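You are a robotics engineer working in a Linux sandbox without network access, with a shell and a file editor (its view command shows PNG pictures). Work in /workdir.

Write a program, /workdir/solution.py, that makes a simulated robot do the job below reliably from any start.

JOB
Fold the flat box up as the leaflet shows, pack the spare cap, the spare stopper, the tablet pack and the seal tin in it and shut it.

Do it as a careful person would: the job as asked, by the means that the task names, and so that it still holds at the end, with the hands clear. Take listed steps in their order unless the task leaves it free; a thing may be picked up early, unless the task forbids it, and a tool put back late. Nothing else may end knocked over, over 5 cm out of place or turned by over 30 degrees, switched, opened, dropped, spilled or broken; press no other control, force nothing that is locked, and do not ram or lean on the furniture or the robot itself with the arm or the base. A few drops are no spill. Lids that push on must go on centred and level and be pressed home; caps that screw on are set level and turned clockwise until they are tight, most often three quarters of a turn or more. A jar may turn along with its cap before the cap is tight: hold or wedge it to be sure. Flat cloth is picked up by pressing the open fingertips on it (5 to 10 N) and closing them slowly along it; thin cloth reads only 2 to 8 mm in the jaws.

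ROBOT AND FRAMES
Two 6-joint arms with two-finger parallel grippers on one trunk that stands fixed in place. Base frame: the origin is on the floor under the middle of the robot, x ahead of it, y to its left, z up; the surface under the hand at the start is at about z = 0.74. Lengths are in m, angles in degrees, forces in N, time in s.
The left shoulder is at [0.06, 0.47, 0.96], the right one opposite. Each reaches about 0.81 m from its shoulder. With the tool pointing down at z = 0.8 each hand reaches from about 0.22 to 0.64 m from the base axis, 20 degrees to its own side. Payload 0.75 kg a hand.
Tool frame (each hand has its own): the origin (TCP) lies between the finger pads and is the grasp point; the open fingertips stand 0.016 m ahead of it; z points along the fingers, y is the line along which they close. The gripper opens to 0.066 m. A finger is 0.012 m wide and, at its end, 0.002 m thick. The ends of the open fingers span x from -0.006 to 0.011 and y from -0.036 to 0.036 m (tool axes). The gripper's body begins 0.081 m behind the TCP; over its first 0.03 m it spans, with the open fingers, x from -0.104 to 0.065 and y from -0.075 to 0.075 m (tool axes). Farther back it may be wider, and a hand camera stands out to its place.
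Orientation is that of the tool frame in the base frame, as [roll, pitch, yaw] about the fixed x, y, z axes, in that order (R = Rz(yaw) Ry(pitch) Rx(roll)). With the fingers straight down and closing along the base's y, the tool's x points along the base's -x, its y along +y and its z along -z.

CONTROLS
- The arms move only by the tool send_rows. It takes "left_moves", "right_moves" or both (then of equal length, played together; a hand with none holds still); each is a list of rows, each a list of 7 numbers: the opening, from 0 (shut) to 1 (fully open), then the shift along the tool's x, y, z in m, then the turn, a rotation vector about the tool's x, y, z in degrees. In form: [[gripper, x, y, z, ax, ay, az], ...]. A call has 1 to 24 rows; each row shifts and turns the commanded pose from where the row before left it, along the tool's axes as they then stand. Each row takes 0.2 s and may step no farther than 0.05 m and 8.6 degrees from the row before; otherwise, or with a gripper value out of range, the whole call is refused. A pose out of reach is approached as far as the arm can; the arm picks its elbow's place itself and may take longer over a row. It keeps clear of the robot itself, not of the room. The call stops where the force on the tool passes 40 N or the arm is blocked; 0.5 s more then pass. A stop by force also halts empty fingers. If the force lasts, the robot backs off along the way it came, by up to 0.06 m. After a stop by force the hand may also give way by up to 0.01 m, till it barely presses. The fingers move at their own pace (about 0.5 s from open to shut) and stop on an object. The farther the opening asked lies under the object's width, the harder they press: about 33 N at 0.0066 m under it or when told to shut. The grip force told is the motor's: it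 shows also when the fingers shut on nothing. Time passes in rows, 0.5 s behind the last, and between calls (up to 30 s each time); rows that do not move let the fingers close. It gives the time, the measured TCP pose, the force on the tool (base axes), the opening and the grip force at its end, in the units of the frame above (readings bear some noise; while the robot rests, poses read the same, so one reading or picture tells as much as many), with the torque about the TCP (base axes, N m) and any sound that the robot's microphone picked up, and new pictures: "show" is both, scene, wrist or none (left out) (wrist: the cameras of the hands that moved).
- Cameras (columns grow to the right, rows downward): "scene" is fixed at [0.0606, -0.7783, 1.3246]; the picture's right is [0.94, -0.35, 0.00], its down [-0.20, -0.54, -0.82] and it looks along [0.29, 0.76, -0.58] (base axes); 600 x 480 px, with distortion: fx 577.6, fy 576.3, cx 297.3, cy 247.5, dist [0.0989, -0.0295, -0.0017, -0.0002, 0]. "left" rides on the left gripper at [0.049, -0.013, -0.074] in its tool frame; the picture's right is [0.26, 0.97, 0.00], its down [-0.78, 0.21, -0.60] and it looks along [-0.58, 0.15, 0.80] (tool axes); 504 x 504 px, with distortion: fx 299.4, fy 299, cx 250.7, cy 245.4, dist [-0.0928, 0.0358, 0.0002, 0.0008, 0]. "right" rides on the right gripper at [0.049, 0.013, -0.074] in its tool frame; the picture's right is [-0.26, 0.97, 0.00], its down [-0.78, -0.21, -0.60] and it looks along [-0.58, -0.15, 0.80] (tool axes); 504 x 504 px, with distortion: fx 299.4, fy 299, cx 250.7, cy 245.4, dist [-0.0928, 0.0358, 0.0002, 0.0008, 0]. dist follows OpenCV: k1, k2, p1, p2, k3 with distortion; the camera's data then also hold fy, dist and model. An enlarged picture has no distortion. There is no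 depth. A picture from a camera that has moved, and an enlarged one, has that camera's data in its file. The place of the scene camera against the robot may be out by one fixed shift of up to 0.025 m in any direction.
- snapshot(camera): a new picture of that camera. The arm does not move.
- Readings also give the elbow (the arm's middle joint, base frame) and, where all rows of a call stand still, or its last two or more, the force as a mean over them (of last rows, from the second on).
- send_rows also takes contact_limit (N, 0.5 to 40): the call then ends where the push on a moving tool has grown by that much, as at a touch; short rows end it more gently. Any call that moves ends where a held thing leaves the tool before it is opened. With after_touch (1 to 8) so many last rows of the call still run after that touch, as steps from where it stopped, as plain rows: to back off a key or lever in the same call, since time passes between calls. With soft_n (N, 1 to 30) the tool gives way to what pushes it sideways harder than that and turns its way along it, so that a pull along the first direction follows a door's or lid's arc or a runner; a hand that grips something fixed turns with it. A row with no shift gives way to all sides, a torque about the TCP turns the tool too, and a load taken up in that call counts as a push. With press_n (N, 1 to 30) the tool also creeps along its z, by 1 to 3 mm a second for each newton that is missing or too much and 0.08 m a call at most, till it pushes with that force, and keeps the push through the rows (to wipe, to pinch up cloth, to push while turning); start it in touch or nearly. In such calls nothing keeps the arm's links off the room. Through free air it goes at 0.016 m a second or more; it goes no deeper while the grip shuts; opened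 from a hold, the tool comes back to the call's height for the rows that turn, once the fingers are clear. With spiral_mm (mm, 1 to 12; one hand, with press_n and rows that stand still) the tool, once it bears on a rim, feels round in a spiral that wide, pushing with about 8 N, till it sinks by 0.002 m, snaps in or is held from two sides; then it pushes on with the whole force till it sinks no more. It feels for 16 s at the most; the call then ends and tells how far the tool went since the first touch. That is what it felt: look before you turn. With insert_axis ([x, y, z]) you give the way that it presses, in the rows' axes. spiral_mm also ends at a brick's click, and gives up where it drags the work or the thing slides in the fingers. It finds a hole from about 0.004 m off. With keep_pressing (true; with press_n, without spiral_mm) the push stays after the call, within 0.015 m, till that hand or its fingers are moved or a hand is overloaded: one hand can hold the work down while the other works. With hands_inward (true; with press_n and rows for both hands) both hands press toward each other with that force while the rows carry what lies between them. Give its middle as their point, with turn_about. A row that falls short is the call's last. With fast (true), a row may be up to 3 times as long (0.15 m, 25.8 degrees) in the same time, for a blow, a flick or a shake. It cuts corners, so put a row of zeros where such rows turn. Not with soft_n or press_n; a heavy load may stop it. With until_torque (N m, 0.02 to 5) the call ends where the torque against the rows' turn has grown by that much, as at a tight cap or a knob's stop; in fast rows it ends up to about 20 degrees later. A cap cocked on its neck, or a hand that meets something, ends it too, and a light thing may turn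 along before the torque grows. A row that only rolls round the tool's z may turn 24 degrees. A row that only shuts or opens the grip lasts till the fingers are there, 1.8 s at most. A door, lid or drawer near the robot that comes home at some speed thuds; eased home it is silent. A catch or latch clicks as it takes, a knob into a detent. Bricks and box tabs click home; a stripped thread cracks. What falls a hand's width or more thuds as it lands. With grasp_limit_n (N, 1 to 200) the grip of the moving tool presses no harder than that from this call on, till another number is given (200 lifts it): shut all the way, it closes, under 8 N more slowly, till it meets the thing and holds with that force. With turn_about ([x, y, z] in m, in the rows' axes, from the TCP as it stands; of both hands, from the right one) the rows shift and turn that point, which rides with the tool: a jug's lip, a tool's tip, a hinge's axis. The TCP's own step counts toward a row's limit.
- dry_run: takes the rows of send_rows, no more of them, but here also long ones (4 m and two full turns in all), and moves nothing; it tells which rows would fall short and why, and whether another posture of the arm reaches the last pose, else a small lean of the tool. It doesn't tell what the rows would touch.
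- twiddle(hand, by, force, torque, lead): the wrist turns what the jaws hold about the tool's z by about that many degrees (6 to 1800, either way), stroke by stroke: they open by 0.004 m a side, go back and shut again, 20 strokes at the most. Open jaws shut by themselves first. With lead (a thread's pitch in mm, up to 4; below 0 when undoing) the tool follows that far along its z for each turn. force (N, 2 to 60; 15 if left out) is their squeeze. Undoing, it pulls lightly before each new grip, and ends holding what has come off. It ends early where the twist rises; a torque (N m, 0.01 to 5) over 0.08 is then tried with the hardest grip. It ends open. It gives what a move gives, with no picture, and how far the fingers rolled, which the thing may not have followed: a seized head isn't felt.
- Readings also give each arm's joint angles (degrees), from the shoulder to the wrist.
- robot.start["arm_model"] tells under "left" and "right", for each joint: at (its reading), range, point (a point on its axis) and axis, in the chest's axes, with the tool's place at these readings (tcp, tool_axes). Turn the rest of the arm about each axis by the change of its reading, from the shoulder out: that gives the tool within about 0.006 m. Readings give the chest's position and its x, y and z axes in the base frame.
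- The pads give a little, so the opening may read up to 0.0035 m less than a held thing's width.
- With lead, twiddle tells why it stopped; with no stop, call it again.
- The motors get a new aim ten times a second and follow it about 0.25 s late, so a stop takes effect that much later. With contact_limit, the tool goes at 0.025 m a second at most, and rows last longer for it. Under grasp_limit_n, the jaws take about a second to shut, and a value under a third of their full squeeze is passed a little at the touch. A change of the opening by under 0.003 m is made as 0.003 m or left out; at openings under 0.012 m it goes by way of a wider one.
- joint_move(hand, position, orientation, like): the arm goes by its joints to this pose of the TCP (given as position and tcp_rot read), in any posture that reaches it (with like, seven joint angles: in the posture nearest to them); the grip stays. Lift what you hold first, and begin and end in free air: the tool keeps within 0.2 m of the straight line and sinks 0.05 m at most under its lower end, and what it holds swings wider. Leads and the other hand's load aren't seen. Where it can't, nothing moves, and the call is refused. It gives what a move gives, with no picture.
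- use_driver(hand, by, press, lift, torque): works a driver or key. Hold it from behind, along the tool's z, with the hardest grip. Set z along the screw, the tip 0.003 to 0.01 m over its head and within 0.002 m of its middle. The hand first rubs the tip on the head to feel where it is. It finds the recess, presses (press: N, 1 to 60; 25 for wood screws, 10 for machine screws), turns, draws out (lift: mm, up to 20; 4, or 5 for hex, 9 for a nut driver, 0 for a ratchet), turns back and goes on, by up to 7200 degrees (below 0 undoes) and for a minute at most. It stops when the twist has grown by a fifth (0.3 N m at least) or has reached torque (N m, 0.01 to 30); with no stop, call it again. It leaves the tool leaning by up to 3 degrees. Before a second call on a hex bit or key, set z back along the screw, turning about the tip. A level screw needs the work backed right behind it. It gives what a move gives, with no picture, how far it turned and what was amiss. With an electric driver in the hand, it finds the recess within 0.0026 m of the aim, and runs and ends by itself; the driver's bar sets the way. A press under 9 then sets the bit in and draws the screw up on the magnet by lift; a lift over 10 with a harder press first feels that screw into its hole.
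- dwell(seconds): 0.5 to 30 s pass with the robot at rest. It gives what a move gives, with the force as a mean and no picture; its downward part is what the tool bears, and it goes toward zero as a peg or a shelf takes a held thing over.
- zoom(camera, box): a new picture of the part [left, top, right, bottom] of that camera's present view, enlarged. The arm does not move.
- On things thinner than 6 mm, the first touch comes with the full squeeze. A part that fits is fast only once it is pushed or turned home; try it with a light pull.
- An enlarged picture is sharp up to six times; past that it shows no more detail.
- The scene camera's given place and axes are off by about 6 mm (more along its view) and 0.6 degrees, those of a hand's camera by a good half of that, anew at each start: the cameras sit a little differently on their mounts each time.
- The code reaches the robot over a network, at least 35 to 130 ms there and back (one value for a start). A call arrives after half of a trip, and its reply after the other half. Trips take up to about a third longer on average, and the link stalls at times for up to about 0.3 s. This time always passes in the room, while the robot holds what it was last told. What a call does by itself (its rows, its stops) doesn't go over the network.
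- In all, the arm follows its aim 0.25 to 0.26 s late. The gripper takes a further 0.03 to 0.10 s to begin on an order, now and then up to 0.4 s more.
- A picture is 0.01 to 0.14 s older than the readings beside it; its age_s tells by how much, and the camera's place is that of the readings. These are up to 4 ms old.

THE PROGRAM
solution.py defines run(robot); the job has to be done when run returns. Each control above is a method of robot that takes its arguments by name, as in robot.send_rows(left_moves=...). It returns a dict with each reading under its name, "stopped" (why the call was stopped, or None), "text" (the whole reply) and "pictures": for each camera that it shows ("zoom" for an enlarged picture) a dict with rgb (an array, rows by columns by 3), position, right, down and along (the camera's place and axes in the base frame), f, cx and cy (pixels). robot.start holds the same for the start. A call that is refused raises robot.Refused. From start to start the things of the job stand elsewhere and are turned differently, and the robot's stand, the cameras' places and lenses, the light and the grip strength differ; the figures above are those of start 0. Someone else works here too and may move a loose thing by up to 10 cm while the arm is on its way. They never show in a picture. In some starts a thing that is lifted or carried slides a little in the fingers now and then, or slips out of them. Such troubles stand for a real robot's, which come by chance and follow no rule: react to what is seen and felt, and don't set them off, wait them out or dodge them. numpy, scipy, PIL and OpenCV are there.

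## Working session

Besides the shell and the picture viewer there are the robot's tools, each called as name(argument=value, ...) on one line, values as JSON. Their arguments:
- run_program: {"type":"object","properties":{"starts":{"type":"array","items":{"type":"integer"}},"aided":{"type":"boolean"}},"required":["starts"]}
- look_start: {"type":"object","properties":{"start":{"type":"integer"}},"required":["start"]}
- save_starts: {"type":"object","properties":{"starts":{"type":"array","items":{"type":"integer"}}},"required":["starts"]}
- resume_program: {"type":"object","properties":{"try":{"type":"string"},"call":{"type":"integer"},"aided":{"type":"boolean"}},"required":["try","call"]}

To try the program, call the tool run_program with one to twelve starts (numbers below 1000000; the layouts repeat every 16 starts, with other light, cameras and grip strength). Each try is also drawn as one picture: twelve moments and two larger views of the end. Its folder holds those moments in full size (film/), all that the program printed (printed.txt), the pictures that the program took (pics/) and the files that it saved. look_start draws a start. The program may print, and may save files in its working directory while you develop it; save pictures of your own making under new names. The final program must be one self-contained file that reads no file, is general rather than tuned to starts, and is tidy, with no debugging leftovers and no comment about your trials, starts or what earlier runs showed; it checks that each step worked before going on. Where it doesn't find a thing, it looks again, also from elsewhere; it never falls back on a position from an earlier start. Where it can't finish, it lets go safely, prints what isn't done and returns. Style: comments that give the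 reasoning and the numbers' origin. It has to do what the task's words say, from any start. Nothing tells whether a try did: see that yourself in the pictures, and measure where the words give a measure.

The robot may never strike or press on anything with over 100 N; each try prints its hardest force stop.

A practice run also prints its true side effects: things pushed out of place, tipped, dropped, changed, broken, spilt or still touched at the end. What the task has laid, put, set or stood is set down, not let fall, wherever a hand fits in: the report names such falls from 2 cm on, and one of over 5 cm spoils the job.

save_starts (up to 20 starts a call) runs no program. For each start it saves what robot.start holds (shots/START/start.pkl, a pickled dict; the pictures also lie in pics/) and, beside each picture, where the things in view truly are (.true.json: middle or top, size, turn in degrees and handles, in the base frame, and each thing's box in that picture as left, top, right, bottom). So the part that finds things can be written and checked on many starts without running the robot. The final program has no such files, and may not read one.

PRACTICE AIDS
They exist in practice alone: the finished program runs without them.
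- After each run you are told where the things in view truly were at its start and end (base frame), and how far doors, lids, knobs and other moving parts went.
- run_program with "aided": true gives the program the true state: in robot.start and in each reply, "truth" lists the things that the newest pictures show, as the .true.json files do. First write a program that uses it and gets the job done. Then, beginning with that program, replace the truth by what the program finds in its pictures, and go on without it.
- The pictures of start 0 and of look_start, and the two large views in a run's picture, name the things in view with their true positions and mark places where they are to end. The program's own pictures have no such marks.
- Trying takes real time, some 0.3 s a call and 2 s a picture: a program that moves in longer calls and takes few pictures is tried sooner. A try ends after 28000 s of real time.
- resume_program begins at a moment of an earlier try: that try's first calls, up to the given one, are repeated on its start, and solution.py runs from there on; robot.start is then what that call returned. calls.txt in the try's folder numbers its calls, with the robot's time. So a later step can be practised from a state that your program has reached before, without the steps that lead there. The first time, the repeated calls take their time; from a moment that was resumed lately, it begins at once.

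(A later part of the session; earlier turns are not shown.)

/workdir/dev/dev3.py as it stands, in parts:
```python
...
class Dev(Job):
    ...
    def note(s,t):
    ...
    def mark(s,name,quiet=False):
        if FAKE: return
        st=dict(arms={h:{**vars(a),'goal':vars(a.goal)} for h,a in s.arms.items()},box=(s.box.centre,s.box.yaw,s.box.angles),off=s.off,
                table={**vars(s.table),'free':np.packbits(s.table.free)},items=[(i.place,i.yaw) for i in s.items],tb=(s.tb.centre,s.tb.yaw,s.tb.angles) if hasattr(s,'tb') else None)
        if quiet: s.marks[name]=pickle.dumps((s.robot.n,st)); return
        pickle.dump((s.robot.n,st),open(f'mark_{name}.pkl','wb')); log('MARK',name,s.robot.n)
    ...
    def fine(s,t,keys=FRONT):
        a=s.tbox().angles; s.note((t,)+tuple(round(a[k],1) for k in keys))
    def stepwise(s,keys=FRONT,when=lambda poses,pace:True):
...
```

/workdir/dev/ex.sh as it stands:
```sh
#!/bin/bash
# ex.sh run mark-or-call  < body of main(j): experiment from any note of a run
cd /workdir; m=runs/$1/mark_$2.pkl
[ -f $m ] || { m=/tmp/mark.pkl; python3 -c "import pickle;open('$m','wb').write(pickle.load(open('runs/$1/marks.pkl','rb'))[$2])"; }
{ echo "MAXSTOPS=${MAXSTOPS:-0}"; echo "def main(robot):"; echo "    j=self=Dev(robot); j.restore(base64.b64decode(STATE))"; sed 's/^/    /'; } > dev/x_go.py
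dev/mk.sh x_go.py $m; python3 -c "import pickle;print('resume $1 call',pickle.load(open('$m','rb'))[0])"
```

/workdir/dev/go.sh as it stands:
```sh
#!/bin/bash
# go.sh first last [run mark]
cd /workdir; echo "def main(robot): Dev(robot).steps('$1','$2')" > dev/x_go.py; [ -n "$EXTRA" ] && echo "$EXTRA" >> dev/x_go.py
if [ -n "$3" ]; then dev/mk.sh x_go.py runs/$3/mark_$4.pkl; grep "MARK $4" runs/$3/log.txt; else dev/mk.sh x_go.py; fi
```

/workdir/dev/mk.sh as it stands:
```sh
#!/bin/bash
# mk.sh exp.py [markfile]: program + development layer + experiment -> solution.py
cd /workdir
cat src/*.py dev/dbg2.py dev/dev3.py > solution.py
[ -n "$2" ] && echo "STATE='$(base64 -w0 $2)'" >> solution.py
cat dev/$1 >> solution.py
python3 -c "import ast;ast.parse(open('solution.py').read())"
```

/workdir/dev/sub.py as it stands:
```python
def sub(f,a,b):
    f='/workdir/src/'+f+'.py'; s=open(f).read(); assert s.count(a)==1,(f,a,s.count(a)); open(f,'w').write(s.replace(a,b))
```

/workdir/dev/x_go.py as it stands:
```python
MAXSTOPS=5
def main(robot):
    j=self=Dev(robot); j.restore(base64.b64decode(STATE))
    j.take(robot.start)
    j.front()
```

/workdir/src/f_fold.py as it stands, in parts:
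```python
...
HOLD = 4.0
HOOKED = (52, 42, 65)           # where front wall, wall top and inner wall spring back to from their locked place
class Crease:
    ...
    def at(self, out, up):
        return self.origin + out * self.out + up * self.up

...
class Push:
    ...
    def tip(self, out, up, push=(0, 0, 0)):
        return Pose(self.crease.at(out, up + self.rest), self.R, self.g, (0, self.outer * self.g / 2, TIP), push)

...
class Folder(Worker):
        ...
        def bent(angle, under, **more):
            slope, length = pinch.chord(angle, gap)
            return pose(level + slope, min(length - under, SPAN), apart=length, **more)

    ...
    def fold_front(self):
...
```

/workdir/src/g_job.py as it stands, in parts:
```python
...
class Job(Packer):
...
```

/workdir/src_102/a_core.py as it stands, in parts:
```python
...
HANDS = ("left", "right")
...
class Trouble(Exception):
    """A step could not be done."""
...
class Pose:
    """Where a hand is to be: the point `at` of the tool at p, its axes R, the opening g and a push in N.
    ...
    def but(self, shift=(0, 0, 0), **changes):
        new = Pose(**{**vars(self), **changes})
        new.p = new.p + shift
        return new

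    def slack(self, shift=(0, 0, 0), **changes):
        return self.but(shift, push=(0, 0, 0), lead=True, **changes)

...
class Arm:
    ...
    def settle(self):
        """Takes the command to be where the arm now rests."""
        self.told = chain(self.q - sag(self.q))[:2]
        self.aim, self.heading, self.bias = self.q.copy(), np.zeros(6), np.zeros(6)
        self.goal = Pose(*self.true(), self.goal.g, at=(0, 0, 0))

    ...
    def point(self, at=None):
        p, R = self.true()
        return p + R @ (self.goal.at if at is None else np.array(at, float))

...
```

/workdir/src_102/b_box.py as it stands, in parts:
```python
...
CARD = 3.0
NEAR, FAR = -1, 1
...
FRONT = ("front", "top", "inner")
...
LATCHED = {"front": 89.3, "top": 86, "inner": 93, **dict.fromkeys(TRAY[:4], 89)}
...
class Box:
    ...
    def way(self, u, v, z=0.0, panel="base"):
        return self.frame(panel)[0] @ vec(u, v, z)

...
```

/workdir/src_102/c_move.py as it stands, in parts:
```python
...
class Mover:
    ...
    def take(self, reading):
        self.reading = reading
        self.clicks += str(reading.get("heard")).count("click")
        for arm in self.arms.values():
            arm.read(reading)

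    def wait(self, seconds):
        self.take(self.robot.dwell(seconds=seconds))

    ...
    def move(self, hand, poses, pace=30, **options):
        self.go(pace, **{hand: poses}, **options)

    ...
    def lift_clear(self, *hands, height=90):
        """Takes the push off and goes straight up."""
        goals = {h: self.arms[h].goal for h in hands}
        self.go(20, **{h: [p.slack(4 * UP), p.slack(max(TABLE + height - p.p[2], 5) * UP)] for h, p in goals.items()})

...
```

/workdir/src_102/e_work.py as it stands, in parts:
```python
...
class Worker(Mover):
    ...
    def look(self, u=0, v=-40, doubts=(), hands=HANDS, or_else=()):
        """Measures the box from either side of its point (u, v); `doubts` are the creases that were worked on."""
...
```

```bash
cd /workdir; cat $(ls -d runs/* | tail -1)/log.txt | cut -c1-220
```

```text
352 behind | front=51 top=42 inner=52 sideN=77 frontEN=88 backEN=91 sideF=78 frontEF=84 backEF=88 | d -1,-1 0 | l 10,44,40 e 0,-0,2 F 2,-2,3 w0 r 0,-31,6 e 0,-1,0 F 0,-1,16 w29
353 swept | front=-0 top=8 inner=21 | d -1,-1 0 | l 10,145,17 e -0,-2,0 F 1,-3,4 w0 r 0,-31,6 e 0,-1,0 F 0,2,16 w29
359 LOOK [426.5  34.2] -2.7 front=15 top=34(24) inner=28(38)
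364 clamped | front=16 top=24 inner=38 sideN=92 | d -6,-3 0 | r -97,-14,4 e -10,-2,-0 F -10,-15,25 w2
368 hooked | front=0 top=58 inner=75 | d -1,-6 -3 | l 44,62,19 e 6,24,-11 F -11,12,4 w44 r -93,-13,5 e -6,-1,-0 F -1,2,23 w2
369 (89, 92, 45) | top=53 frontEF=76 | d -1,-6 -3 | l 44,70,14 e 6,26,-7 F -13,12,5 w36 r -93,-13,5 e -6,-1,-0 F -3,-2,24 w2
370 (90, 92, 60) | top=57 inner=80 frontEF=74 | d -0,-7 -3 | l 46,73,14 e 8,22,-2 F 6,-2,12 w32 r -92,-13,4 e -5,-1,-0 F -3,-1,21 w2
371 pinched |  | d -0,-7 -3 | l 46,88,14 e 8,19,-3 F 10,-0,6 w32 r -92,-13,4 e -5,-1,-0 F -3,-5,23 w2
   STOP 372 stopped in row 8 (left hand): the held thing left the tool; the commanded pose is now the measured one
380 ('pressed', 0) | front=8 top=33 inner=50 sideN=77 sideF=75 frontEF=68 | d 2,-50 -1 tilt 1 | l 36,72,14 e -2,3,-3 F -4,4,0 w2 r -71,46,7 e -11,-19,-42 F 1,3,6 w0
380 slid off |  | d 2,-50 -1 tilt 1 | l 36,72,14 e -2,3,-3 F -4,4,0 w2 r -71,46,7 e -11,-19,-42 F 1,3,6 w0
384 ('pressed', 0) | front=-0 top=15 inner=82 sideN=75 | d 3,-53 1 tilt 3 | l 35,71,10 e -3,2,-7 F 7,-5,-1 w3 r -61,63,49 e -1,-1,-0 F 3,5,27 w0
386 ('opened', 0) | front=-4 top=4 inner=104 | d 1,-52 1 | l 34,72,10 e -4,3,-7 F 2,-2,-0 w18 r -61,59,44 e -1,-6,-5 F -0,-1,31 w0
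390 ('pressed', 0) | front=-0 inner=92 | d 2,-53 1 | l 33,71,10 e -5,2,-7 F 4,-5,0 w3 r -61,64,46 e -1,-1,-3 F -0,-8,27 w0
392 ('opened', 0) | front=-3 inner=101 | d 2,-53 1 | l 33,72,10 e -5,3,-7 F -6,6,0 w18 r -61,60,45 e -1,-4,-4 F -3,-9,31 w0
396 ('pressed', 0) | front=-0 top=1 inner=96 | d 2,-53 1 | l 33,71,10 e -5,2,-7 F -1,-1,-0 w3 r -61,63,46 e -1,-2,-3 F 4,9,28 w0
398 ('opened', 0) | inner=100 | d 2,-53 1 | l 33,71,10 e -5,2,-7 F -0,-0,0 w18 r -61,62,45 e -1,-3,-4 F 1,4,31 w0
402 ('pressed', 0) | top=4 inner=94 | d 2,-53 2 | l 33,71,10 e -5,2,-7 F -5,3,-0 w3 r -62,63,46 e -2,-2,-3 F 2,5,27 w0
404 ('opened', 0) | top=1 inner=100 | d 2,-53 2 | l 34,70,10 e -4,1,-7 F 6,-4,-0 w18 r -61,61,45 e -1,-4,-4 F -1,1,32 w0
408 ('pressed', 0) | top=3 inner=92 | d 2,-53 2 | l 34,72,10 e -4,3,-7 F -8,6,0 w2 r -62,64,46 e -2,-1,-3 F 5,13,28 w0
410 ('opened', 0) | top=1 inner=98 | d 2,-53 2 | l 34,71,10 e -4,2,-7 F 4,-4,-1 w18 r -62,62,45 e -2,-3,-4 F 2,6,32 w0
414 ('pressed', 0) | inner=96 | d 1,-53 2 | l 34,71,9 e -4,2,-8 F 4,-5,1 w3 r -62,63,46 e -2,-2,-3 F 0,-2,28 w0
416 ('opened', 0) | inner=98 | d 1,-53 2 | l 33,71,11 e -5,2,-6 F -6,5,0 w18 r -62,62,45 e -2,-3,-4 F -1,-4,31 w0
420 ('pressed', 0) | inner=96 | d 1,-53 1 | l 35,70,11 e -3,1,-6 F 2,-2,0 w3 r -62,63,46 e -2,-2,-3 F -0,-2,29 w0
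422 ('opened', 0) | inner=100 | d 1,-53 1 | l 35,71,10 e -3,2,-7 F 6,-6,1 w18 r -62,60,45 e -2,-5,-4 F -1,-3,31 w0
429 LOOK [424.9  -7.4] -1.0 front=13(10) top=37(22) inner=59 frontEN=82(88) POSE OFF [-0.3 12.4] 0.6
435 behind | front=10 top=22 inner=58 frontEF=84 | d 1,-12 -1 | l 12,83,38 e 2,-1,0 F 2,-2,3 w0 r -0,-29,6 e -0,1,0 F 0,0,18 w31
436 swept | front=1 top=2 inner=25 | d 1,-12 -1 | l 12,151,17 e 2,4,0 F 3,-3,2 w0 r -0,-29,7 e -0,1,1 F -4,-2,20 w31
442 LOOK [425.7 -19. ] -1.0 front=8 top=27(13) inner=29(43)
446 clamped | front=10 top=13 inner=43 sideN=92 | d -5,-1 -1 | r -96,-13,5 e -9,-1,1 F -10,-13,27 w2
450 hooked | front=-0 top=43 inner=85 sideF=78 frontEF=81 | d 1,-5 -3 | l 48,63,21 e 10,24,-8 F -11,13,5 w44 r -92,-13,5 e -5,-1,0 F -5,-5,23 w2
451 (89, 92, 45) | top=45 inner=87 | d 1,-6 -4 | l 49,68,16 e 11,24,-6 F -14,14,4 w37 r -91,-14,5 e -4,-2,-0 F -3,-0,22 w2
452 (90, 92, 60) | top=48 inner=99 frontEF=78 | d 1,-6 -4 | l 50,69,14 e 12,19,-1 F 9,-7,10 w32 r -91,-14,5 e -4,-2,-0 F -4,-1,23 w3
453 pinched |  | d 1,-7 -4 | l 49,85,15 e 11,16,-2 F 8,-1,3 w31 r -91,-14,5 e -4,-2,-0 F -3,-4,24 w3
   STOP 460 stopped in row 9 (left hand): the held thing left the tool; the commanded pose is now the measured one
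462 ('pressed', 0) | front=9 top=46 inner=122 sideN=56 frontEN=172 sideF=75 frontEF=85 | d 2,-11 4 | l 36,68,17 e -2,-1,0 F -3,3,4 w2 r -69,52,7 e -9,-23,-42 F 1,1,5 w0
462 slid off |  | d 2,-11 4 | l 36,68,17 e -2,-1,0 F -3,3,4 w2 r -69,52,7 e -9,-23,-42 F 1,1,5 w0
466 ('pressed', 0) | sideN=48 | d 2,-11 4 | l 36,68,17 e -2,-1,0 F -3,3,4 w2 r -73,41,6 e -13,-22,-43 F 2,2,4 w0
466 slid off |  | d 2,-11 4 | l 36,68,17 e -2,-1,0 F -3,3,4 w2 r -73,41,6 e -13,-22,-43 F 2,2,4 w0
470 ('pressed', 0) | sideN=51 | d 2,-11 4 | l 36,68,17 e -2,-1,0 F -2,1,5 w2 r -71,40,7 e -11,-23,-42 F 1,2,4 w0
470 slid off |  | d 2,-11 4 | l 36,68,17 e -2,-1,0 F -2,1,5 w2 r -71,40,7 e -11,-23,-42 F 1,2,4 w0
474 ('pressed', 0) |  | d 2,-11 4 | l 36,68,17 e -2,-1,0 F -2,1,4 w2 r -71,40,6 e -11,-23,-43 F 2,2,3 w0
474 slid off |  | d 2,-11 4 | l 36,68,17 e -2,-1,0 F -2,1,4 w2 r -71,40,6 e -11,-23,-43 F 2,2,3 w0
478 ('pressed', 0) | sideN=48 | d 2,-11 4 | l 36,68,17 e -2,-1,-0 F -1,1,4 w2 r -72,40,5 e -12,-23,-44 F 0,2,3 w0
478 slid off |  | d 2,-11 4 | l 36,68,17 e -2,-1,-0 F -1,1,4 w2 r -72,40,5 e -12,-23,-44 F 0,2,3 w0
482 ('pressed', 0) |  | d 2,-11 4 | l 36,68,17 e -2,-1,-0 F -3,1,4 w2 r -70,39,5 e -10,-24,-44 F 1,1,3 w0
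482 slid off |  | d 2,-11 4 | l 36,68,17 e -2,-1,-0 F -3,1,4 w2 r -70,39,5 e -10,-24,-44 F 1,1,3 w0
486 ('pressed', 0) | sideN=50 | d 2,-12 4 | l 35,67,17 e -3,-2,0 F -1,0,4 w2 r -71,41,5 e -11,-22,-44 F 1,4,3 w0
486 slid off |  | d 2,-12 4 | l 35,67,17 e -3,-2,0 F -1,0,4 w2 r -71,41,5 e -11,-22,-44 F 1,4,3 w0
490 ('pressed', 0) |  | d 2,-12 4 | l 35,67,17 e -3,-2,-0 F -1,0,4 w2 r -72,41,6 e -12,-22,-43 F 1,2,4 w0
490 slid off |  | d 2,-12 4 | l 35,67,17 e -3,-2,-0 F -1,0,4 w2 r -72,41,6 e -12,-22,-43 F 1,2,4 w0
500 LOOK [439.3 -11.8] 8.1 front=12(15) top=37(22) inner=59(72) frontEN=87(104)
506 behind | front=15 top=22 inner=72 sideN=64 frontEN=104 | d -0,-1 0 | l 9,85,40 e -1,-0,2 F 2,-2,3 w0 r 0,-32,6 e 0,-2,0 F 1,-1,22 w30
507 swept | front=-0 top=-0 inner=29 | d -0,-1 0 | l 11,145,16 e 1,-2,-1 F 6,-9,-1 w0 r -0,-32,6 e -0,-2,0 F 3,2,18 w30
513 LOOK [438.6 -10. ] 8.2 front=6(10) top=39(12) inner=27(52) frontEN=85(104)
517 clamped | front=10 top=12 inner=52 sideN=92 | d -5,-2 0 | r -95,-13,5 e -8,-1,0 F -13,-10,25 w5
521 hooked | front=2 top=48 inner=115 sideF=78 | d -3,-1 -1 | l 42,51,19 e 4,13,-11 F -11,15,5 w44 r -94,-11,5 e -7,1,-0 F -3,-1,24 w2
522 (89, 92, 45) | front=-0 top=45 | d -3,-1 -1 | l 43,58,16 e 5,13,-6 F -11,14,4 w37 r -94,-11,5 e -7,1,-0 F -5,-1,24 w2
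523 (90, 92, 60) | top=48 inner=120 | d -3,-1 -1 | l 44,61,12 e 6,11,-3 F -2,2,6 w31 r -94,-11,5 e -7,1,-0 F -5,-2,25 w2
524 pinched | front=7 top=47 inner=126 frontEF=89 | d -2,1 0 | l 41,73,7 e 3,4,-10 F 7,-7,0 w2 r -93,-11,5 e -6,1,-0 F -2,-1,21 w2
531 ('pressed', 0) | front=10 top=22 inner=72 frontEN=120 sideF=76 | d -8,-6 1 | l 34,68,9 e -4,-1,-8 F 3,-3,-3 w2 r -57,52,35 e 3,-13,-14 F 5,2,20 w0
531 slid off |  | d -8,-6 1 | l 34,68,9 e -4,-1,-8 F 3,-3,-3 w2 r -57,52,35 e 3,-13,-14 F 5,2,20 w0
535 ('pressed', 0) | frontEN=122 | d -11,-5 1 | l 33,67,10 e -5,-2,-7 F 1,-2,-3 w2 r -57,48,34 e 3,-15,-15 F 7,6,23 w0
535 slid off |  | d -11,-5 1 | l 33,67,10 e -5,-2,-7 F 1,-2,-3 w2 r -57,48,34 e 3,-15,-15 F 7,6,23 w0
539 ('pressed', 0) |  | d -11,-4 0 | l 33,68,10 e -5,-1,-7 F 1,-0,-2 w2 r -57,49,34 e 3,-14,-15 F 7,7,24 w0
539 slid off |  | d -11,-4 0 | l 33,68,10 e -5,-1,-7 F 1,-0,-2 w2 r -57,49,34 e 3,-14,-15 F 7,7,24 w0
543 ('pressed', 0) | frontEN=116 sideF=74 | d -11,-4 0 | l 33,68,10 e -5,-1,-7 F 1,-2,-2 w2 r -57,50,35 e 3,-13,-14 F -0,-3,22 w0
543 slid off |  | d -11,-4 0 | l 33,68,10 e -5,-1,-7 F 1,-2,-2 w2 r -57,50,35 e 3,-13,-14 F -0,-3,22 w0
547 ('pressed', 0) | frontEN=113 | d -15,-5 -1 | l 31,66,11 e -7,-3,-6 F -0,-1,-1 w2 r -59,52,35 e 1,-11,-14 F 6,5,21 w0
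547 slid off |  | d -15,-5 -1 | l 31,66,11 e -7,-3,-6 F -0,-1,-1 w2 r -59,52,35 e 1,-11,-14 F 6,5,21 w0
551 ('pressed', 0) |  | d -15,-5 -1 | l 31,66,11 e -7,-3,-6 F 0,-3,-1 w2 r -59,53,35 e 1,-10,-14 F 5,3,21 w0
551 slid off |  | d -15,-5 -1 | l 31,66,11 e -7,-3,-6 F 0,-3,-1 w2 r -59,53,35 e 1,-10,-14 F 5,3,21 w0
555 ('pressed', 0) |  | d -15,-5 -1 | l 31,66,11 e -7,-3,-6 F -0,-2,-0 w2 r -59,53,35 e 1,-10,-14 F 4,2,20 w0
555 slid off |  | d -15,-5 -1 | l 31,66,11 e -7,-3,-6 F -0,-2,-0 w2 r -59,53,35 e 1,-10,-14 F 4,2,20 w0
559 ('pressed', 0) |  | d -15,-5 -1 | l 31,66,11 e -7,-3,-6 F -0,-2,-0 w2 r -59,53,36 e 1,-10,-13 F 8,9,20 w0
559 slid off |  | d -15,-5 -1 | l 31,66,11 e -7,-3,-6 F -0,-2,-0 w2 r -59,53,36 e 1,-10,-13 F 8,9,20 w0
569 LOOK [413.4  -8. ] 9.6 front=41(11) top=7(16) inner=7(62) sideN=65(75) frontEN=90(137) sideF=60(75) backEF=80(88) POSE OFF [ 9.9 59. ] -20.9
573 clamped | top=16 inner=62 sideN=66 frontEN=100 frontEF=84 | d -87,-79 24 | r -95,-14,4 e -8,-2,-0 F -12,-11,26 w0
577 hooked |  | d -86,-78 24 | l 39,51,17 e 1,12,-12 F -6,9,2 w45 r -94,-14,5 e -7,-2,-0 F -11,-6,24 w0
578 (89, 92, 45) |  | d -86,-78 24 | l 42,59,14 e 4,15,-8 F -8,12,2 w37 r -94,-14,5 e -7,-2,-0 F -10,-6,26 w0
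579 (90, 92, 60) |  | d -86,-78 24 | l 42,63,9 e 4,12,-7 F 2,-2,2 w30 r -94,-14,5 e -7,-2,-0 F -9,-5,27 w0
580 pinched |  | d -86,-78 24 | l 33,75,4 e -5,6,-13 F 5,-6,-3 w0 r -94,-13,5 e -7,-1,-0 F -6,-7,27 w0
587 ('pressed', 0) | top=18 inner=78 | d -67,-90 22 | l 34,73,8 e -4,4,-9 F 2,-3,-2 w0 r -73,48,10 e -13,-19,-39 F 1,0,2 w0
587 slid off |  | d -67,-90 22 | l 34,73,8 e -4,4,-9 F 2,-3,-2 w0 r -73,48,10 e -13,-19,-39 F 1,0,2 w0
591 ('pressed', 0) | front=13 inner=72 | d -65,-98 22 | l 34,73,9 e -4,4,-8 F 2,-3,-1 w0 r -74,42,5 e -14,-24,-44 F -0,-0,3 w0
591 slid off |  | d -65,-98 22 | l 34,73,9 e -4,4,-8 F 2,-3,-1 w0 r -74,42,5 e -14,-24,-44 F -0,-0,3 w0
595 ('pressed', 0) | top=20 | d -64,-101 22 | l 34,72,10 e -4,3,-7 F 2,-2,-2 w0 r -74,44,7 e -14,-22,-42 F 1,1,3 w0
595 slid off |  | d -64,-101 22 | l 34,72,10 e -4,3,-7 F 2,-2,-2 w0 r -74,44,7 e -14,-22,-42 F 1,1,3 w0
599 ('pressed', 0) |  | d -64,-101 22 | l 34,72,11 e -4,3,-6 F 2,-3,-2 w0 r -75,42,7 e -15,-24,-42 F -0,-1,2 w0
599 slid off |  | d -64,-101 22 | l 34,72,11 e -4,3,-6 F 2,-3,-2 w0 r -75,42,7 e -15,-24,-42 F -0,-1,2 w0
603 ('pressed', 0) |  | d -64,-101 22 | l 34,72,11 e -4,3,-6 F 1,-2,-1 w0 r -75,41,7 e -15,-24,-42 F -0,0,2 w0
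603 slid off |  | d -64,-101 22 | l 34,72,11 e -4,3,-6 F 1,-2,-1 w0 r -75,41,7 e -15,-24,-42 F -0,0,2 w0
607 ('pressed', 0) |  | d -64,-101 22 | l 34,71,11 e -4,2,-6 F 1,-2,-0 w0 r -75,42,7 e -15,-23,-42 F 1,2,2 w0
607 slid off |  | d -64,-101 22 | l 34,71,11 e -4,2,-6 F 1,-2,-0 w0 r -75,42,7 e -15,-23,-42 F 1,2,2 w0
611 ('pressed', 0) |  | d -64,-102 22 | l 34,72,12 e -4,3,-5 F 1,-0,-0 w0 r -76,42,5 e -16,-23,-44 F -0,-2,2 w0
611 slid off |  | d -64,-102 22 | l 34,72,12 e -4,3,-5 F 1,-0,-0 w0 r -76,42,5 e -16,-23,-44 F -0,-2,2 w0
615 ('pressed', 0) |  | d -64,-102 22 | l 34,71,12 e -4,2,-5 F 2,-0,-1 w0 r -75,40,6 e -15,-25,-43 F -2,-4,2 w0
615 slid off |  | d -64,-102 22 | l 34,71,12 e -4,2,-5 F 2,-0,-1 w0 r -75,40,6 e -15,-25,-43 F -2,-4,2 w0
625 LOOK failed
630 LOOK [ 364.8 -115.1] 31.7 front=11 top=79(20) inner=74 frontEN=90(100) POSE OFF [-2.1  4.1] 0.3
630 ('arrange', -71, 25, array([400.,  40.]), 0) |  | d -0,-5 -0 | 
639 slid |  | d -13,-24 9 | l -1,15,4 e -6,-8,-1 F -2,-7,14 w30 r 3,-223,5 e 11,-11,0 F 10,-4,10 w29
645 LOOK [386.1  19.2] 9.4 top=79(20) frontEN=94(100) POSE OFF [-0.7  3.3] -0.0
652 behind |  | d 0,-3 0 | l 9,57,37 e -1,2,-1 F 1,-3,4 w0 r 0,-31,7 e 0,-1,0 F -3,-1,19 w29
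653 swept | front=0 top=-0 inner=25 | d 0,-3 0 | l 10,147,16 e -0,0,-1 F 2,-4,4 w0 r 0,-31,7 e 0,-1,0 F -2,1,18 w29
659 LOOK [386.6  16.9] 9.4 front=4(10) top=52(12) inner=13(49)
 run
    try: main(robot)
  File "solution.py", line 2037, in main
    j.front()
  File "solution.py", line 1872, in front
    self.until(lambda: self.box.latched, self.fold_front,
               lambda: self.look(0, 90, FRONT, or_else=[LATCHED, zip(FRONT, HOOKED)]), 8)
  File "solution.py", line 1833, in until
    raise Trouble("it did not work in several tries")
<run_path>.Trouble: it did not work in several tries
```

```bash
cd /workdir; grep -h "(90, 92, 60)" runs/0[6-9]*/log.txt runs/10[0-7]*/log.txt | sed -E 's/.*\| l ([-0-9,]+) e ([-0-9,]+) F.* w([0-9]+) r.*/\2 w\3/' | tr '\n' ';'; echo; grep -h " pinched" runs/0[6-9]*/log.txt runs/10[0-7]*/log.txt | sed -E 's/.*\| l ([-0-9,]+) e ([-0-9,]+) F [-0-9,]+ w([0-9]+) r.*/\2 w\3/' | tr '\n' ';'; echo; grep -c "slid off" runs/0[7-9]*/log.txt runs/10[0-7]*/log.txt | grep -v ":0"
```

```text
3,4,1 w31;3,-11,22 w37;0,3,1 w30;0,2,1 w30;2,1,6 w31;4,5,-1 w30;1,2,1 w30;2,3,2 w33;2,3,1 w31;0,4,0 w31;4,-7,23 w31;2,-12,22 w35;4,-5,14 w32;2,5,-1 w31;0,2,-0 w31;4,-6,16 w32;3,-8,23 w32;1,-11,21 w35;3,-8,17 w32;2,2,2 w31;1,3,-0 w30;1,3,0 w31;1,-1,4 w30;2,3,3 w31;1,4,-3 w31;-0,4,-0 w30;0,4,2 w30;2,2,2 w31;1,3,0 w30;2,2,3 w30;1,4,-2 w30;2,3,2 w31;1,6,-1 w30;1,4,2 w30;1,4,1 w31;1,4,1 w30;2,4,1 w30;1,4,2 w30;1,4,1 w30;0,3,-1 w30;
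3,2,-1 w13;3,-13,19 w36;0,1,-2 w17;-3,-1,-4 w14;2,-1,1 w22;4,4,-5 w8;-1,-0,-5 w16;1,2,-1 w19;1,2,-4 w16;0,1,-3 w14;4,-9,21 w31;2,-14,20 w35;4,-6,9 w29;1,4,-5 w16;-1,-1,-2 w15;4,-8,14 w32;3,-10,21 w32;1,-13,19 w35;3,-11,14 w32;0,-0,-4 w15;-1,2,-5 w16;3,-10,21 w32;4,-8,14 w32;-0,1,-5 w16;0,-1,-1 w15;2,2,-1 w20;-1,1,-7 w16;-1,1,-3 w18;-0,1,-2 w16;2,-2,-0 w19;0,2,-4 w15;1,0,0 w20;-0,1,-5 w15;1,2,-4 w15;-1,3,-7 w16;0,2,-2 w17;0,0,-0 w20;-0,2,-3 w16;1,2,-3 w16;0,2,-1 w17;0,2,-3 w18;0,2,-6 w11;
```

```bash
cd /workdir
cd dev; python3 - <<'E'
from sub import sub
sub('f_fold','''        tip = lambda v, z, push=0: Pose(self.box.at(10, v, z), R, 0, push=self.box.way(0, push))
''','''        tip = lambda v, z, push=0, press=0: Pose(self.box.at(10, v, z), R, 0, push=self.box.way(0, push, -press))
''')
sub('f_fold','''        self.against("left", [tip(*step) for step in ((84, 38, 2), (106, 32, 2), (122, 31, 3), (140, 25, 3), (147, 17, 2))], 5, 0.5)
        self.note("swept")
        self.lift_clear(*HANDS)
        self.box = self.box.bent(zip(FRONT, (13, 20, 26)))
''','''        self.against("left", [tip(*step) for step in (
            (84, 38, 2), (106, 32, 2), (122, 31, 3), (140, 25, 3, 2), (152, 13, 2, 4), (155, CARD, 0, 6))], 5, 0.5)
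        self.wait(HOLD)
        self.note("swept")
        self.lift_clear(*HANDS)
        self.box = self.box.bent(dict.fromkeys(FRONT, 14))
''')
sub('f_fold','''        self.against("left", [inner(np.maximum(first, angles), *more) for angles, *more in (
            (first, 36, 25, 0), ((70, 55, 13), 40, 20, 3), ((88, 65, 17), 45, 15, 5),
            ((89, 75, 20), 45, 10, 6), ((89, 92, 28), 44, 6, 7))], 5, 0.5, grasp_limit_n=12)
''','''        # The fingertip has to keep to the wall's arc: on a shorter way it would curl the wall up instead of raising it.
        rising = [((front, 22, 13), 36, 25, 2) for front in (25, 40, 55) if front > first[0] + 10]
        self.against("left", [inner(np.maximum(first, angles), *more) for angles, *more in (
            (first, 36, 25, 0), *rising, ((70, 55, 13), 40, 20, 3), ((88, 65, 17), 45, 15, 5),
            ((89, 75, 20), 45, 10, 6), ((89, 92, 28), 44, 6, 7))], 5, 0.5, grasp_limit_n=12)
''')
sub('f_fold','''            self.note(angles)
''','''            self.note(angles)
        # The soft arm lags by up to 6 mm here; a wall that has curled up holds it back by twice that.
        left = self.arms["left"]
        if (left.point() - left.goal.p) @ self.box.way(0, 1) > 9:
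            raise Trouble("the front wall has not come up")
''')
E
cd ..; MAXSTOPS=5 dev/ex.sh 107_start139 hook <<'E'
j.take(robot.start)
check=lambda: self.look(0, 90, FRONT, or_else=[LATCHED, zip(FRONT, HOOKED)])
j.fold_front(); check(); j.mark("flat")
j.stepwise()
go=j.go
def against(hand,poses,pace,share=0.7,**o):
    for p in poses:
        Job.against(j,hand,[p],pace,share,**o); j.fine("step",FRONT+(("front ear",FAR),("side",FAR)))
j.against=against
j.fold_front(); check()
E
```

```text
resume 107_start139 call 346
```

resume_program(try="107_start139", call=346, aided=true)

```text
start 139: the program ran to its end; ended at 1053 s after 125 calls; force stops 0; side effects: none; picture: runs/109_start139/film.png
truly, at the start (base frame, m): flat box middle [0.335, -0.06, 0.741], turned 144.0 degrees; spare cap middle [0.437, 0.304, 0.752], turned -21.0 degrees; flat box inside top [0.334, -0.061, 0.743], turned 144.0 degrees; spare stopper middle [0.473, 0.177, 0.753], turned 8.0 degrees; tablet pack middle [0.52, -0.399, 0.75], turned 26.0 degrees; seal tin middle [0.303, -0.39, 0.749], turned -85.0 degrees; flat box right front ear middle [0.301, 0.086, 0.741], turned to -0.0 degrees (shut 90.0, open 0.0); flat box wall top middle [0.406, 0.038, 0.741], turned to -0.0 degrees (shut 90.0, open 0.0); flat box inner wall middle [0.42, 0.057, 0.741], turned to 0.0 degrees (shut 90.0, open 0.0); flat box front wall middle [0.391, 0.018, 0.741], turned to -0.0 degrees (shut 90.0, open 0.0); flat box right side middle [0.243, 0.007, 0.741], turned to 0.0 degrees (shut 90.0, open 0.0); flat box left back ear middle [0.37, -0.203, 0.741], turned to 0.0 degrees (shut 90.0, open 0.0); flat box left lid wing middle [0.307, -0.273, 0.741], turned to 0.0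 degrees (shut 90.0, open 0.0); flat box back wall middle [0.278, -0.137, 0.741], turned to -0.0 degrees (shut 90.0, open 0.0); flat box left side middle [0.426, -0.127, 0.741], turned to 0.0 degrees (shut 90.0, open 0.0); flat box left front ear middle [0.484, -0.047, 0.741], turned to -0.0 degrees (shut 90.0, open 0.0)
truly, at the end (base frame, m): flat box middle [0.42, 0.019, 0.741], turned 178.0 degrees; spare cap middle [0.435, 0.431, 0.752], turned 8.0 degrees; flat box inside top [0.42, 0.017, 0.743], turned 178.0 degrees; spare stopper middle [0.536, 0.429, 0.753], turned 37.0 degrees; tablet pack middle [0.52, -0.441, 0.75], turned -3.0 degrees; seal tin middle [0.303, -0.437, 0.749], turned -85.0 degrees; flat box left back ear middle [0.489, -0.055, 0.767], turned to 87.9 degrees (shut 90.0, open 0.0); flat box right back ear middle [0.346, -0.048, 0.767], turned to 90.5 degrees (shut 90.0, open 0.0); flat box inner wall middle [0.424, 0.097, 0.789], turned to 59.4 degrees (shut 90.0, open 0.0); flat box wall top middle [0.425, 0.118, 0.779], turned to 49.9 degrees (shut 90.0, open 0.0); flat box left side middle [0.516, 0.015, 0.763], turned to 79.7 degrees (shut 90.0, open 0.0); flat box right side middle [0.325, 0.023, 0.763], turned to 79.4 degrees (shut 90.0, open 0.0); flat box back wall middle [0.416, -0.077, 0.741], turned to -0.0 degrees (shut 90.0, open 0.0); flat box left front ear middle [0.492, 0.089, 0.767], turned to 84.6 degrees (shut 90.0, open 0.0); flat box right front ear middle [0.355, 0.095, 0.768], turned to 85.3 degrees (shut 90.0, open 0.0); flat box front wall middle [0.424, 0.106, 0.759], turned to 52.8 degrees (shut 90.0, open 0.0)
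truly, parts that move: flat box right front ear turns from 90 (shut) to 0 (open) degrees: -0 at the start, -0 to 106.8 on the way, 85.3 at the end; flat box wall top turns from 90 (shut) to 0 (open) degrees: -0 at the start, -0.1 to 90 on the way, 49.9 at the end; flat box inner wall turns from 90 (shut) to 0 (open) degrees: 0 at the start, 0 to 112.8 on the way, 59.4 at the end; flat box front wall turns from 90 (shut) to 0 (open) degrees: -0 at the start, -0 to 91.3 on the way, 52.8 at the end; flat box right side turns from 90 (shut) to 0 (open) degrees: 0 at the start, 0 to 92.1 on the way, 79.4 at the end; flat box left back ear turns from 90 (shut) to 0 (open) degrees: 0 at the start, 0 to 88.1 on the way, 87.9 at the end; flat box left lid wing turns from 90 (shut) to 0 (open) degrees: 0 at the start, 0 to 0 on the way, 0 at the end; flat box back wall turns from 90 (shut) to 0 (open) degrees: -0 at the start, -0 to 0.2 on the way, -0 at the end
```

```bash
cd /workdir; grep -v "tips" $(ls -d runs/* | tail -1)/log.txt | sed -E 's/ r -9.*//' | cut -c1-200 | head -60
```

```text
352 behind | front=51 top=42 inner=52 sideN=77 frontEN=88 backEN=91 sideF=78 frontEF=84 backEF=88 | d -1,-1 0 | l 10,45,39 e 0,0,1 F 3,-3,4 w0 r 0,-32,6 e 0,-2,0 F 2,-0,17 w29
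355 swept | front=-0 top=-0 inner=0 | d -1,-1 0 | l 8,152,2 e -2,-3,-1 F -1,0,15 w0 r 0,-32,6 e 0,-2,0 F 2,1,16 w29
361 LOOK [424.9  23.9] -2.4 front=14 top=0(12) inner=31(16)
MARK flat 361
373 clamped | front=13 top=12 inner=16 sideN=92 | d -5,-2 -0 |
376 ('step', 15.2, 15.6, 19.9, 84.4, 77.8) | front=15 top=16 inner=20 | d -5,-2 -0 | l 39,150,36 e 1,3,-0 F 1,-1,-5 w36
377 ('step', 28.0, 24.1, 30.4, 84.4, 77.7) | front=28 top=24 inner=30 | d -4,-2 -0 | l 38,123,57 e 0,-3,0 F -0,2,-6 w36
378 ('step', 42.3, 24.5, 30.4, 84.4, 77.7) | front=42 | d -4,-1 -0 | l 38,106,69 e 0,-4,1 F -3,1,-4 w36
379 ('step', 48.8, 29.8, 35.7, 84.4, 77.7) | front=49 top=30 inner=36 | d -4,-1 -0 | l 37,91,73 e -1,-1,-2 F -9,6,1 w36
380 ('step', 64.2, 43.8, 52.1, 84.4, 77.7) | front=64 top=44 inner=52 | d -4,-1 -0 | l 38,57,60 e -0,2,-2 F -10,7,3 w39
381 ('step', 86.4, 45.3, 56.1, 113.4, 83.9) | front=86 top=45 inner=56 frontEN=90 sideF=84 frontEF=113 | d -4,-1 -0 | l 38,36,46 e -0,-0,-1 F -9,6,7 w45
382 ('step', 90.6, 45.3, 57.4, 119.2, 87.5) | front=91 sideF=88 frontEF=119 | d -4,-1 -0 | l 38,33,42 e 0,-3,3 F -9,6,8 w45
383 ('step', 90.4, 44.3, 71.6, 112.6, 92.3) | inner=72 sideF=92 frontEF=113 | d -4,-1 -0 | l 38,37,34 e 0,-3,6 F -11,5,14 w45
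383 hooked |  | d -4,-1 -0 | l 38,37,34 e 0,-3,6 F -11,5,14 w45
384 ('step', 90.7, 44.0, 72.1, 112.4, 92.3) |  | d -4,-1 -0 | l 38,37,34 e 0,-7,13 F -9,2,15 w38
384 (89, 92, 45) |  | d -4,-1 -0 | l 38,37,34 e 0,-7,13 F -9,2,15 w38
385 ('step', 90.9, 38.8, 79.2, 111.2, 92.3) | top=39 inner=79 frontEN=98 | d -4,-1 1 | l 39,41,33 e 1,-10,17 F 3,-8,20 w36
385 (90, 92, 60) |  | d -4,-1 1 | l 39,41,33 e 1,-10,17 F 3,-8,20 w36
386 ('step', 91.1, 38.1, 80.0, 111.0, 92.3) | frontEN=103 frontEF=111 | d -4,-1 1 | l 39,56,33 e 1,-13,16 F 0,-1,16 w36
387 ('step', 91.1, 38.1, 81.1, 109.9, 92.2) | inner=81 | d -4,-1 1 | l 39,57,32 e 1,-12,15 F -1,-2,14 w36
387 pinched |  | d -4,-1 1 | l 39,57,32 e 1,-12,15 F -1,-2,14 w36
395 ('pressed', 0) | top=42 inner=90 sideN=84 frontEN=93 frontEF=102 | d 1,2 -0 | l 43,63,28 e 5,-6,11 F -5,5,9 w30 r -59,70,50 e 1,-2,1 F 3,4,26 w0
397 ('opened', 0) | top=49 inner=84 | d 1,2 -0 | l 43,64,28 e 5,-5,11 F 4,-4,3 w29 r -59,69,50 e 1,-2,1 F 4,9,28 w0
401 ('pressed', 0) | top=67 inner=113 sideN=88 frontEN=90 sideF=88 frontEF=90 | d -1,-2 -2 | l 44,68,28 e 6,-1,11 F 4,-1,3 w8 r -58,67,48 e 2,-5,-1 F 1,2,30 w0
403 ('opened', 0) | top=81 inner=82 | d -1,-2 -2 | l 43,67,28 e 5,-2,11 F -4,3,-0 w18 r -59,66,47 e 1,-5,-2 F 1,3,30 w0
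407 standing | inner=84 | d -1,-1 -2 | l 43,66,28 e 5,-3,11 F 7,-6,2 w13 r -59,66,47 e 1,-5,-2 F 3,8,29 w0
410 eased | front=89 top=76 inner=93 | d -1,-2 -2 | l 42,66,29 e 4,-3,12 F -9,8,0 w12 r -60,69,50 e 0,-2,1 F -1,-3,-0 w0
411 ('pressed', 0) | top=74 inner=95 | d -1,-2 -1 | l 42,66,29 e 4,-3,12 F -7,5,0 w12 r -60,68,48 e -0,-3,-1 F 2,4,27 w0
413 ('opened', 0) | top=76 inner=93 | d -2,-2 -1 | l 44,66,29 e 6,-3,12 F 4,-4,0 w18 r -60,68,48 e -0,-3,-1 F 1,-1,28 w0
417 standing | top=86 inner=76 | d -1,-2 -1 | l 43,66,29 e 5,-3,12 F -4,3,0 w14 r -61,67,47 e -1,-4,-2 F 3,8,28 w0
420 eased | top=80 inner=85 | d -1,-2 -1 | l 44,66,29 e 6,-3,12 F -4,3,1 w13 r -61,69,49 e -1,-3,-0 F -2,-7,0 w0
421 ('pressed', 0) |  | d -1,-2 -1 | l 44,67,29 e 6,-2,12 F -4,2,-1 w13 r -60,68,48 e -0,-3,-1 F 4,12,28 w0
423 ('opened', 0) | inner=83 | d -1,-2 -1 | l 43,67,29 e 5,-2,12 F -7,6,1 w18 r -60,68,48 e -0,-3,-1 F 4,10,26 w0
427 standing | top=85 inner=76 | d -1,-2 -0 | l 43,66,29 e 5,-3,12 F 7,-6,4 w14 r -60,67,47 e -0,-4,-2 F 2,1,28 w0
430 eased | top=81 inner=82 | d 0,-2 -1 | l 43,67,30 e 5,-2,13 F -8,8,2 w13 r -60,69,49 e 0,-2,-0 F 1,3,-0 w0
431 ('pressed', 0) | top=80 inner=84 | d -1,-2 -0 | l 43,66,30 e 5,-3,13 F -8,6,1 w13 r -60,68,48 e 0,-3,-1 F -0,-2,27 w0
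433 ('opened', 0) | top=82 inner=82 | d -1,-2 -0 | l 43,66,30 e 5,-3,13 F -3,2,0 w18 r -60,68,48 e 0,-3,-1 F 0,0,26 w0
437 standing | top=83 inner=79 | d -1,-3 -1 | l 42,65,30 e 4,-4,13 F -4,4,-0 w13 r -60,68,48 e 0,-4,-1 F 3,5,26 w0
440 eased | top=81 inner=83 | d -1,-3 -1 | l 43,65,30 e 5,-4,13 F 10,-8,3 w13 r -60,69,49 e 0,-3,-0 F 1,2,-1 w0
441 ('pressed', 0) |  | d -1,-3 -1 | l 43,65,30 e 5,-4,13 F 9,-6,1 w13 r -60,68,48 e 0,-3,-1 F 2,2,27 w0
443 ('opened', 0) | inner=81 | d -1,-4 -1 | l 42,64,30 e 4,-5,13 F -3,3,0 w18 r -60,68,48 e -0,-3,-1 F 1,3,27 w0
447 standing | top=88 inner=72 | d -1,-4 -1 | l 42,64,31 e 4,-5,14 F 4,-4,1 w14 r -60,68,47 e 0,-3,-2 F 1,1,27 w0
450 eased | top=84 inner=79 | d -2,-4 -1 | l 42,64,31 e 4,-5,14 F -8,7,0 w13 r -60,70,49 e -0,-1,-0 F 1,4,-1 w0
451 ('pressed', 0) | top=82 inner=81 | d -2,-5 -1 | l 41,63,31 e 3,-6,14 F -7,5,0 w13 r -60,68,48 e -0,-3,-1 F 1,-2,26 w0
453 ('opened', 0) | front=91 frontEN=92 | d -2,-5 -1 | l 41,63,31 e 3,-6,14 F -4,4,-0 w18 r -60,68,48 e -0,-4,-1 F 1,-0,27 w0
457 standing | top=89 inner=69 | d -2,-5 -1 | l 41,62,31 e 3,-7,14 F 3,-4,1 w14 r -60,67,47 e -0,-4,-2 F 1,-5,28 w0
460 eased | top=85 inner=77 | d -2,-6 -1 | l 41,63,32 e 3,-6,15 F -8,8,0 w13 r -60,69,49 e 0,-2,-0 F 0,2,-1 w0
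461 ('pressed', 0) |  | d -3,-6 -1 | l 40,63,32 e 2,-6,15 F -7,6,-0 w13 r -60,69,48 e 0,-2,-1 F 2,9,29 w0
463 ('opened', 0) | top=87 inner=74 | d -3,-6 -1 | l 41,62,32 e 3,-7,15 F -5,4,0 w18 r -60,69,48 e 0,-2,-1 F 3,8,27 w0
471 LOOK [421.2  25.1] -1.8 front=54 top=45(50) inner=62(59)
```

```bash
cd /workdir; cp src/f_fold.py /tmp/f_fold_unroll.py; cp src_102/f_fold.py src/f_fold.py
cd dev; python3 - <<'E'
from sub import sub
sub('f_fold','''        held = right.goal.slack(g=44)
        self.move("right", held, 10)
''','''        # Opened under the press, the fingers would drag on the base with nearly the force that stops the arm.
        held = right.goal.slack(g=44)
        self.move("right", [held.but(g=0), held], 10)
''')
sub('f_fold','''            self.note(angles)
''','''            self.note(angles)
        # The soft arm lags by up to 6 mm here; a wall that curls up instead of rising holds it back by twice that.
        left = self.arms["left"]
        if (left.point() - left.goal.p) @ self.box.way(0, 1) > 9:
            raise Trouble("the front wall has not come up")
''')
sub('f_fold','''            press(8, 2)
            press(20, 0)
''','''            press(8, 2)
            # A hand that a caught ear has held up stays up, where its pinch would not draw the tabs in.
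            if left.point()[2] > pinch.p[2] + 3:
                left.settle()
                self.move("left", pinch.but(g=18), 4, rest=1)
                self.note("lowered")
            press(20, 0)
''')
E
cd ..; MAXSTOPS=5 dev/ex.sh 107_start139 hook <<'E'
j.take(robot.start)
check=lambda: self.look(0, 90, FRONT, or_else=[LATCHED, zip(FRONT, HOOKED)])
j.fold_front(); check()
E
```

```text
resume 107_start139 call 346
```

resume_program(try="107_start139", call=346, aided=true)

```text
start 139: the program ran to its end; ended at 892 s after 36 calls; force stops 0; side effects: none; picture: runs/110_start139/film.png
truly, at the start (base frame, m): flat box middle [0.335, -0.06, 0.741], turned 144.0 degrees; spare cap middle [0.437, 0.304, 0.752], turned -21.0 degrees; flat box inside top [0.334, -0.061, 0.743], turned 144.0 degrees; spare stopper middle [0.473, 0.177, 0.753], turned 8.0 degrees; tablet pack middle [0.52, -0.399, 0.75], turned 26.0 degrees; seal tin middle [0.303, -0.39, 0.749], turned -85.0 degrees; flat box right front ear middle [0.301, 0.086, 0.741], turned to -0.0 degrees (shut 90.0, open 0.0); flat box wall top middle [0.406, 0.038, 0.741], turned to -0.0 degrees (shut 90.0, open 0.0); flat box inner wall middle [0.42, 0.057, 0.741], turned to 0.0 degrees (shut 90.0, open 0.0); flat box front wall middle [0.391, 0.018, 0.741], turned to -0.0 degrees (shut 90.0, open 0.0); flat box right side middle [0.243, 0.007, 0.741], turned to 0.0 degrees (shut 90.0, open 0.0); flat box left back ear middle [0.37, -0.203, 0.741], turned to 0.0 degrees (shut 90.0, open 0.0); flat box left lid wing middle [0.307, -0.273, 0.741], turned to 0.0 degrees (shut 90.0, open 0.0); flat box back wall middle [0.278, -0.137, 0.741], turned to -0.0 degrees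 (shut 90.0, open 0.0); flat box left side middle [0.426, -0.127, 0.741], turned to 0.0 degrees (shut 90.0, open 0.0); flat box left front ear middle [0.484, -0.047, 0.741], turned to -0.0 degrees (shut 90.0, open 0.0)
truly, at the end (base frame, m): flat box middle [0.419, 0.015, 0.742], turned 179.0 degrees; spare cap middle [0.435, 0.431, 0.752], turned 8.0 degrees; flat box inside top [0.419, 0.013, 0.743], turned 179.0 degrees; spare stopper middle [0.536, 0.429, 0.753], turned 37.0 degrees; tablet pack middle [0.52, -0.441, 0.75], turned -3.0 degrees; seal tin middle [0.303, -0.437, 0.749], turned -85.0 degrees; flat box wall top middle [0.421, 0.086, 0.784], turned to 91.9 degrees (shut 90.0, open 0.0); flat box left back ear middle [0.485, -0.058, 0.763], turned to 88.0 degrees (shut 90.0, open 0.0); flat box right back ear middle [0.351, -0.055, 0.763], turned to 90.6 degrees (shut 90.0, open 0.0); flat box left side middle [0.511, 0.013, 0.763], turned to 89.5 degrees (shut 90.0, open 0.0); flat box right side middle [0.328, 0.016, 0.763], turned to 89.5 degrees (shut 90.0, open 0.0); flat box inner wall middle [0.421, 0.082, 0.763], turned to 87.2 degrees (shut 90.0, open 0.0); flat box back wall middle [0.418, -0.081, 0.741], turned to -0.0 degrees (shut 90.0, open 0.0); flat box front wall middle [0.421, 0.089, 0.763], turned to 89.3 degrees (shut 90.0, open 0.0); flat box right front ear middle [0.356, 0.087, 0.763], turned to 89.5 degrees (shut 90.0, open 0.0); flat box lid middle [0.416, -0.171, 0.741], turned to 0.0 degrees (shut 90.0, open 0.0)
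truly, parts that move: flat box right front ear turns from 90 (shut) to 0 (open) degrees: -0 at the start, -0 to 101.6 on the way, 89.5 at the end; flat box wall top turns from 90 (shut) to 0 (open) degrees: -0 at the start, -0 to 91.9 on the way, 91.9 at the end; flat box inner wall turns from 90 (shut) to 0 (open) degrees: 0 at the start, 0 to 108.5 on the way, 87.2 at the end; flat box front wall turns from 90 (shut) to 0 (open) degrees: -0 at the start, -0 to 91.1 on the way, 89.3 at the end; flat box right side turns from 90 (shut) to 0 (open) degrees: 0 at the start, 0 to 92.1 on the way, 89.5 at the end; flat box left back ear turns from 90 (shut) to 0 (open) degrees: 0 at the start, 0 to 88.1 on the way, 88 at the end; flat box left lid wing turns from 90 (shut) to 0 (open) degrees: 0 at the start, 0 to 0 on the way, 0 at the end; flat box back wall turns from 90 (shut) to 0 (open) degrees: -0 at the start, -0 to -0 on the way, -0 at the end
```

```bash
cd /workdir; grep -v "tips" $(ls -d runs/* | tail -1)/log.txt | sed -E 's/ r -9.*//' | cut -c1-200 | head -40
```

```text
351 clamped | front=51 top=42 inner=52 sideN=92 frontEN=89 backEN=91 sideF=78 frontEF=84 backEF=88 | d -7,-3 0 |
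354 hooked | front=90 inner=55 sideF=84 frontEF=118 | d -6,-3 0 | l 40,33,46 e 2,-5,4 F -10,12,2 w38
355 (89, 92, 45) | top=45 inner=67 frontEN=101 sideF=92 | d -7,-2 0 | l 40,36,37 e 2,-8,15 F -11,4,17 w39
356 (90, 92, 60) | top=40 inner=74 frontEF=115 | d -7,-2 0 | l 40,39,36 e 2,-11,21 F 2,-7,21 w35
357 pinched | inner=76 frontEF=114 | d -7,-2 0 | l 40,55,35 e 2,-14,18 F 1,-2,17 w35
364 ('pressed', 0) | top=47 inner=74 sideN=84 frontEN=94 frontEF=108 | d -3,-0 0 | l 44,59,32 e 6,-10,15 F -3,1,11 w34 r -60,69,51 e 0,1,2 F 4,8,28 w0
366 ('opened', 0) | top=57 inner=65 frontEF=106 | d -3,-0 0 | l 44,59,33 e 6,-10,16 F 2,-1,2 w31 r -60,68,50 e 0,-0,1 F 2,3,29 w0
368 lowered | front=89 top=63 inner=103 sideN=87 frontEN=89 sideF=87 frontEF=89 | d -3,3 2 | l 37,71,11 e -1,2,-6 F 10,-9,7 w19 r -62,68,49 e -2,0,0 F -1,-4,6 w0
   STOP 369 stopped in row 2 (left hand): the held thing left the tool; the commanded pose is now the measured one
373 ('pressed', 0) | front=90 top=80 inner=101 sideN=89 sideF=89 | d -4,3 2 | l 34,75,5 e -4,6,-12 F 6,-6,-1 w9 r -62,66,47 e -2,-2,-2 F 1,4,30 w0
   SOUND 374 heard click, click
375 ('opened', 2) | top=90 inner=89 | d -4,3 2 | l 35,75,7 e -3,6,-10 F -2,3,-2 w18 r -63,65,46 e -3,-3,-3 F 2,5,27 w0
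382 LOOK [420.3  20.7] -0.5 front=90 top=88(92) inner=94(87)
```

```bash
cd /workdir; EXTRA="MAXSTOPS=12" dev/go.sh survey shut; cat dev/s.sh
```

```text
#!/bin/bash
# s.sh [run]: short summary of the last (or given) run's logs
d=$(ls -d /workdir/runs/${1}* | tail -1); p=${d%_start*}
for r in ${p}_*; do echo "== $r"; grep -E "STOP|trouble|short|failed|POSE OFF|Trouble|Error| cal " $r/log.txt | sed 's/np.float64//g; s/ | l .*//; s/ | r .*//' | cut -c1-170 | head -${N:-12}
 echo "   $(grep MARK $r/log.txt | awk '{printf "%s:%s ",$2,$3}')"; grep LOOK $r/log.txt | tail -1 | cut -c1-120; done
```

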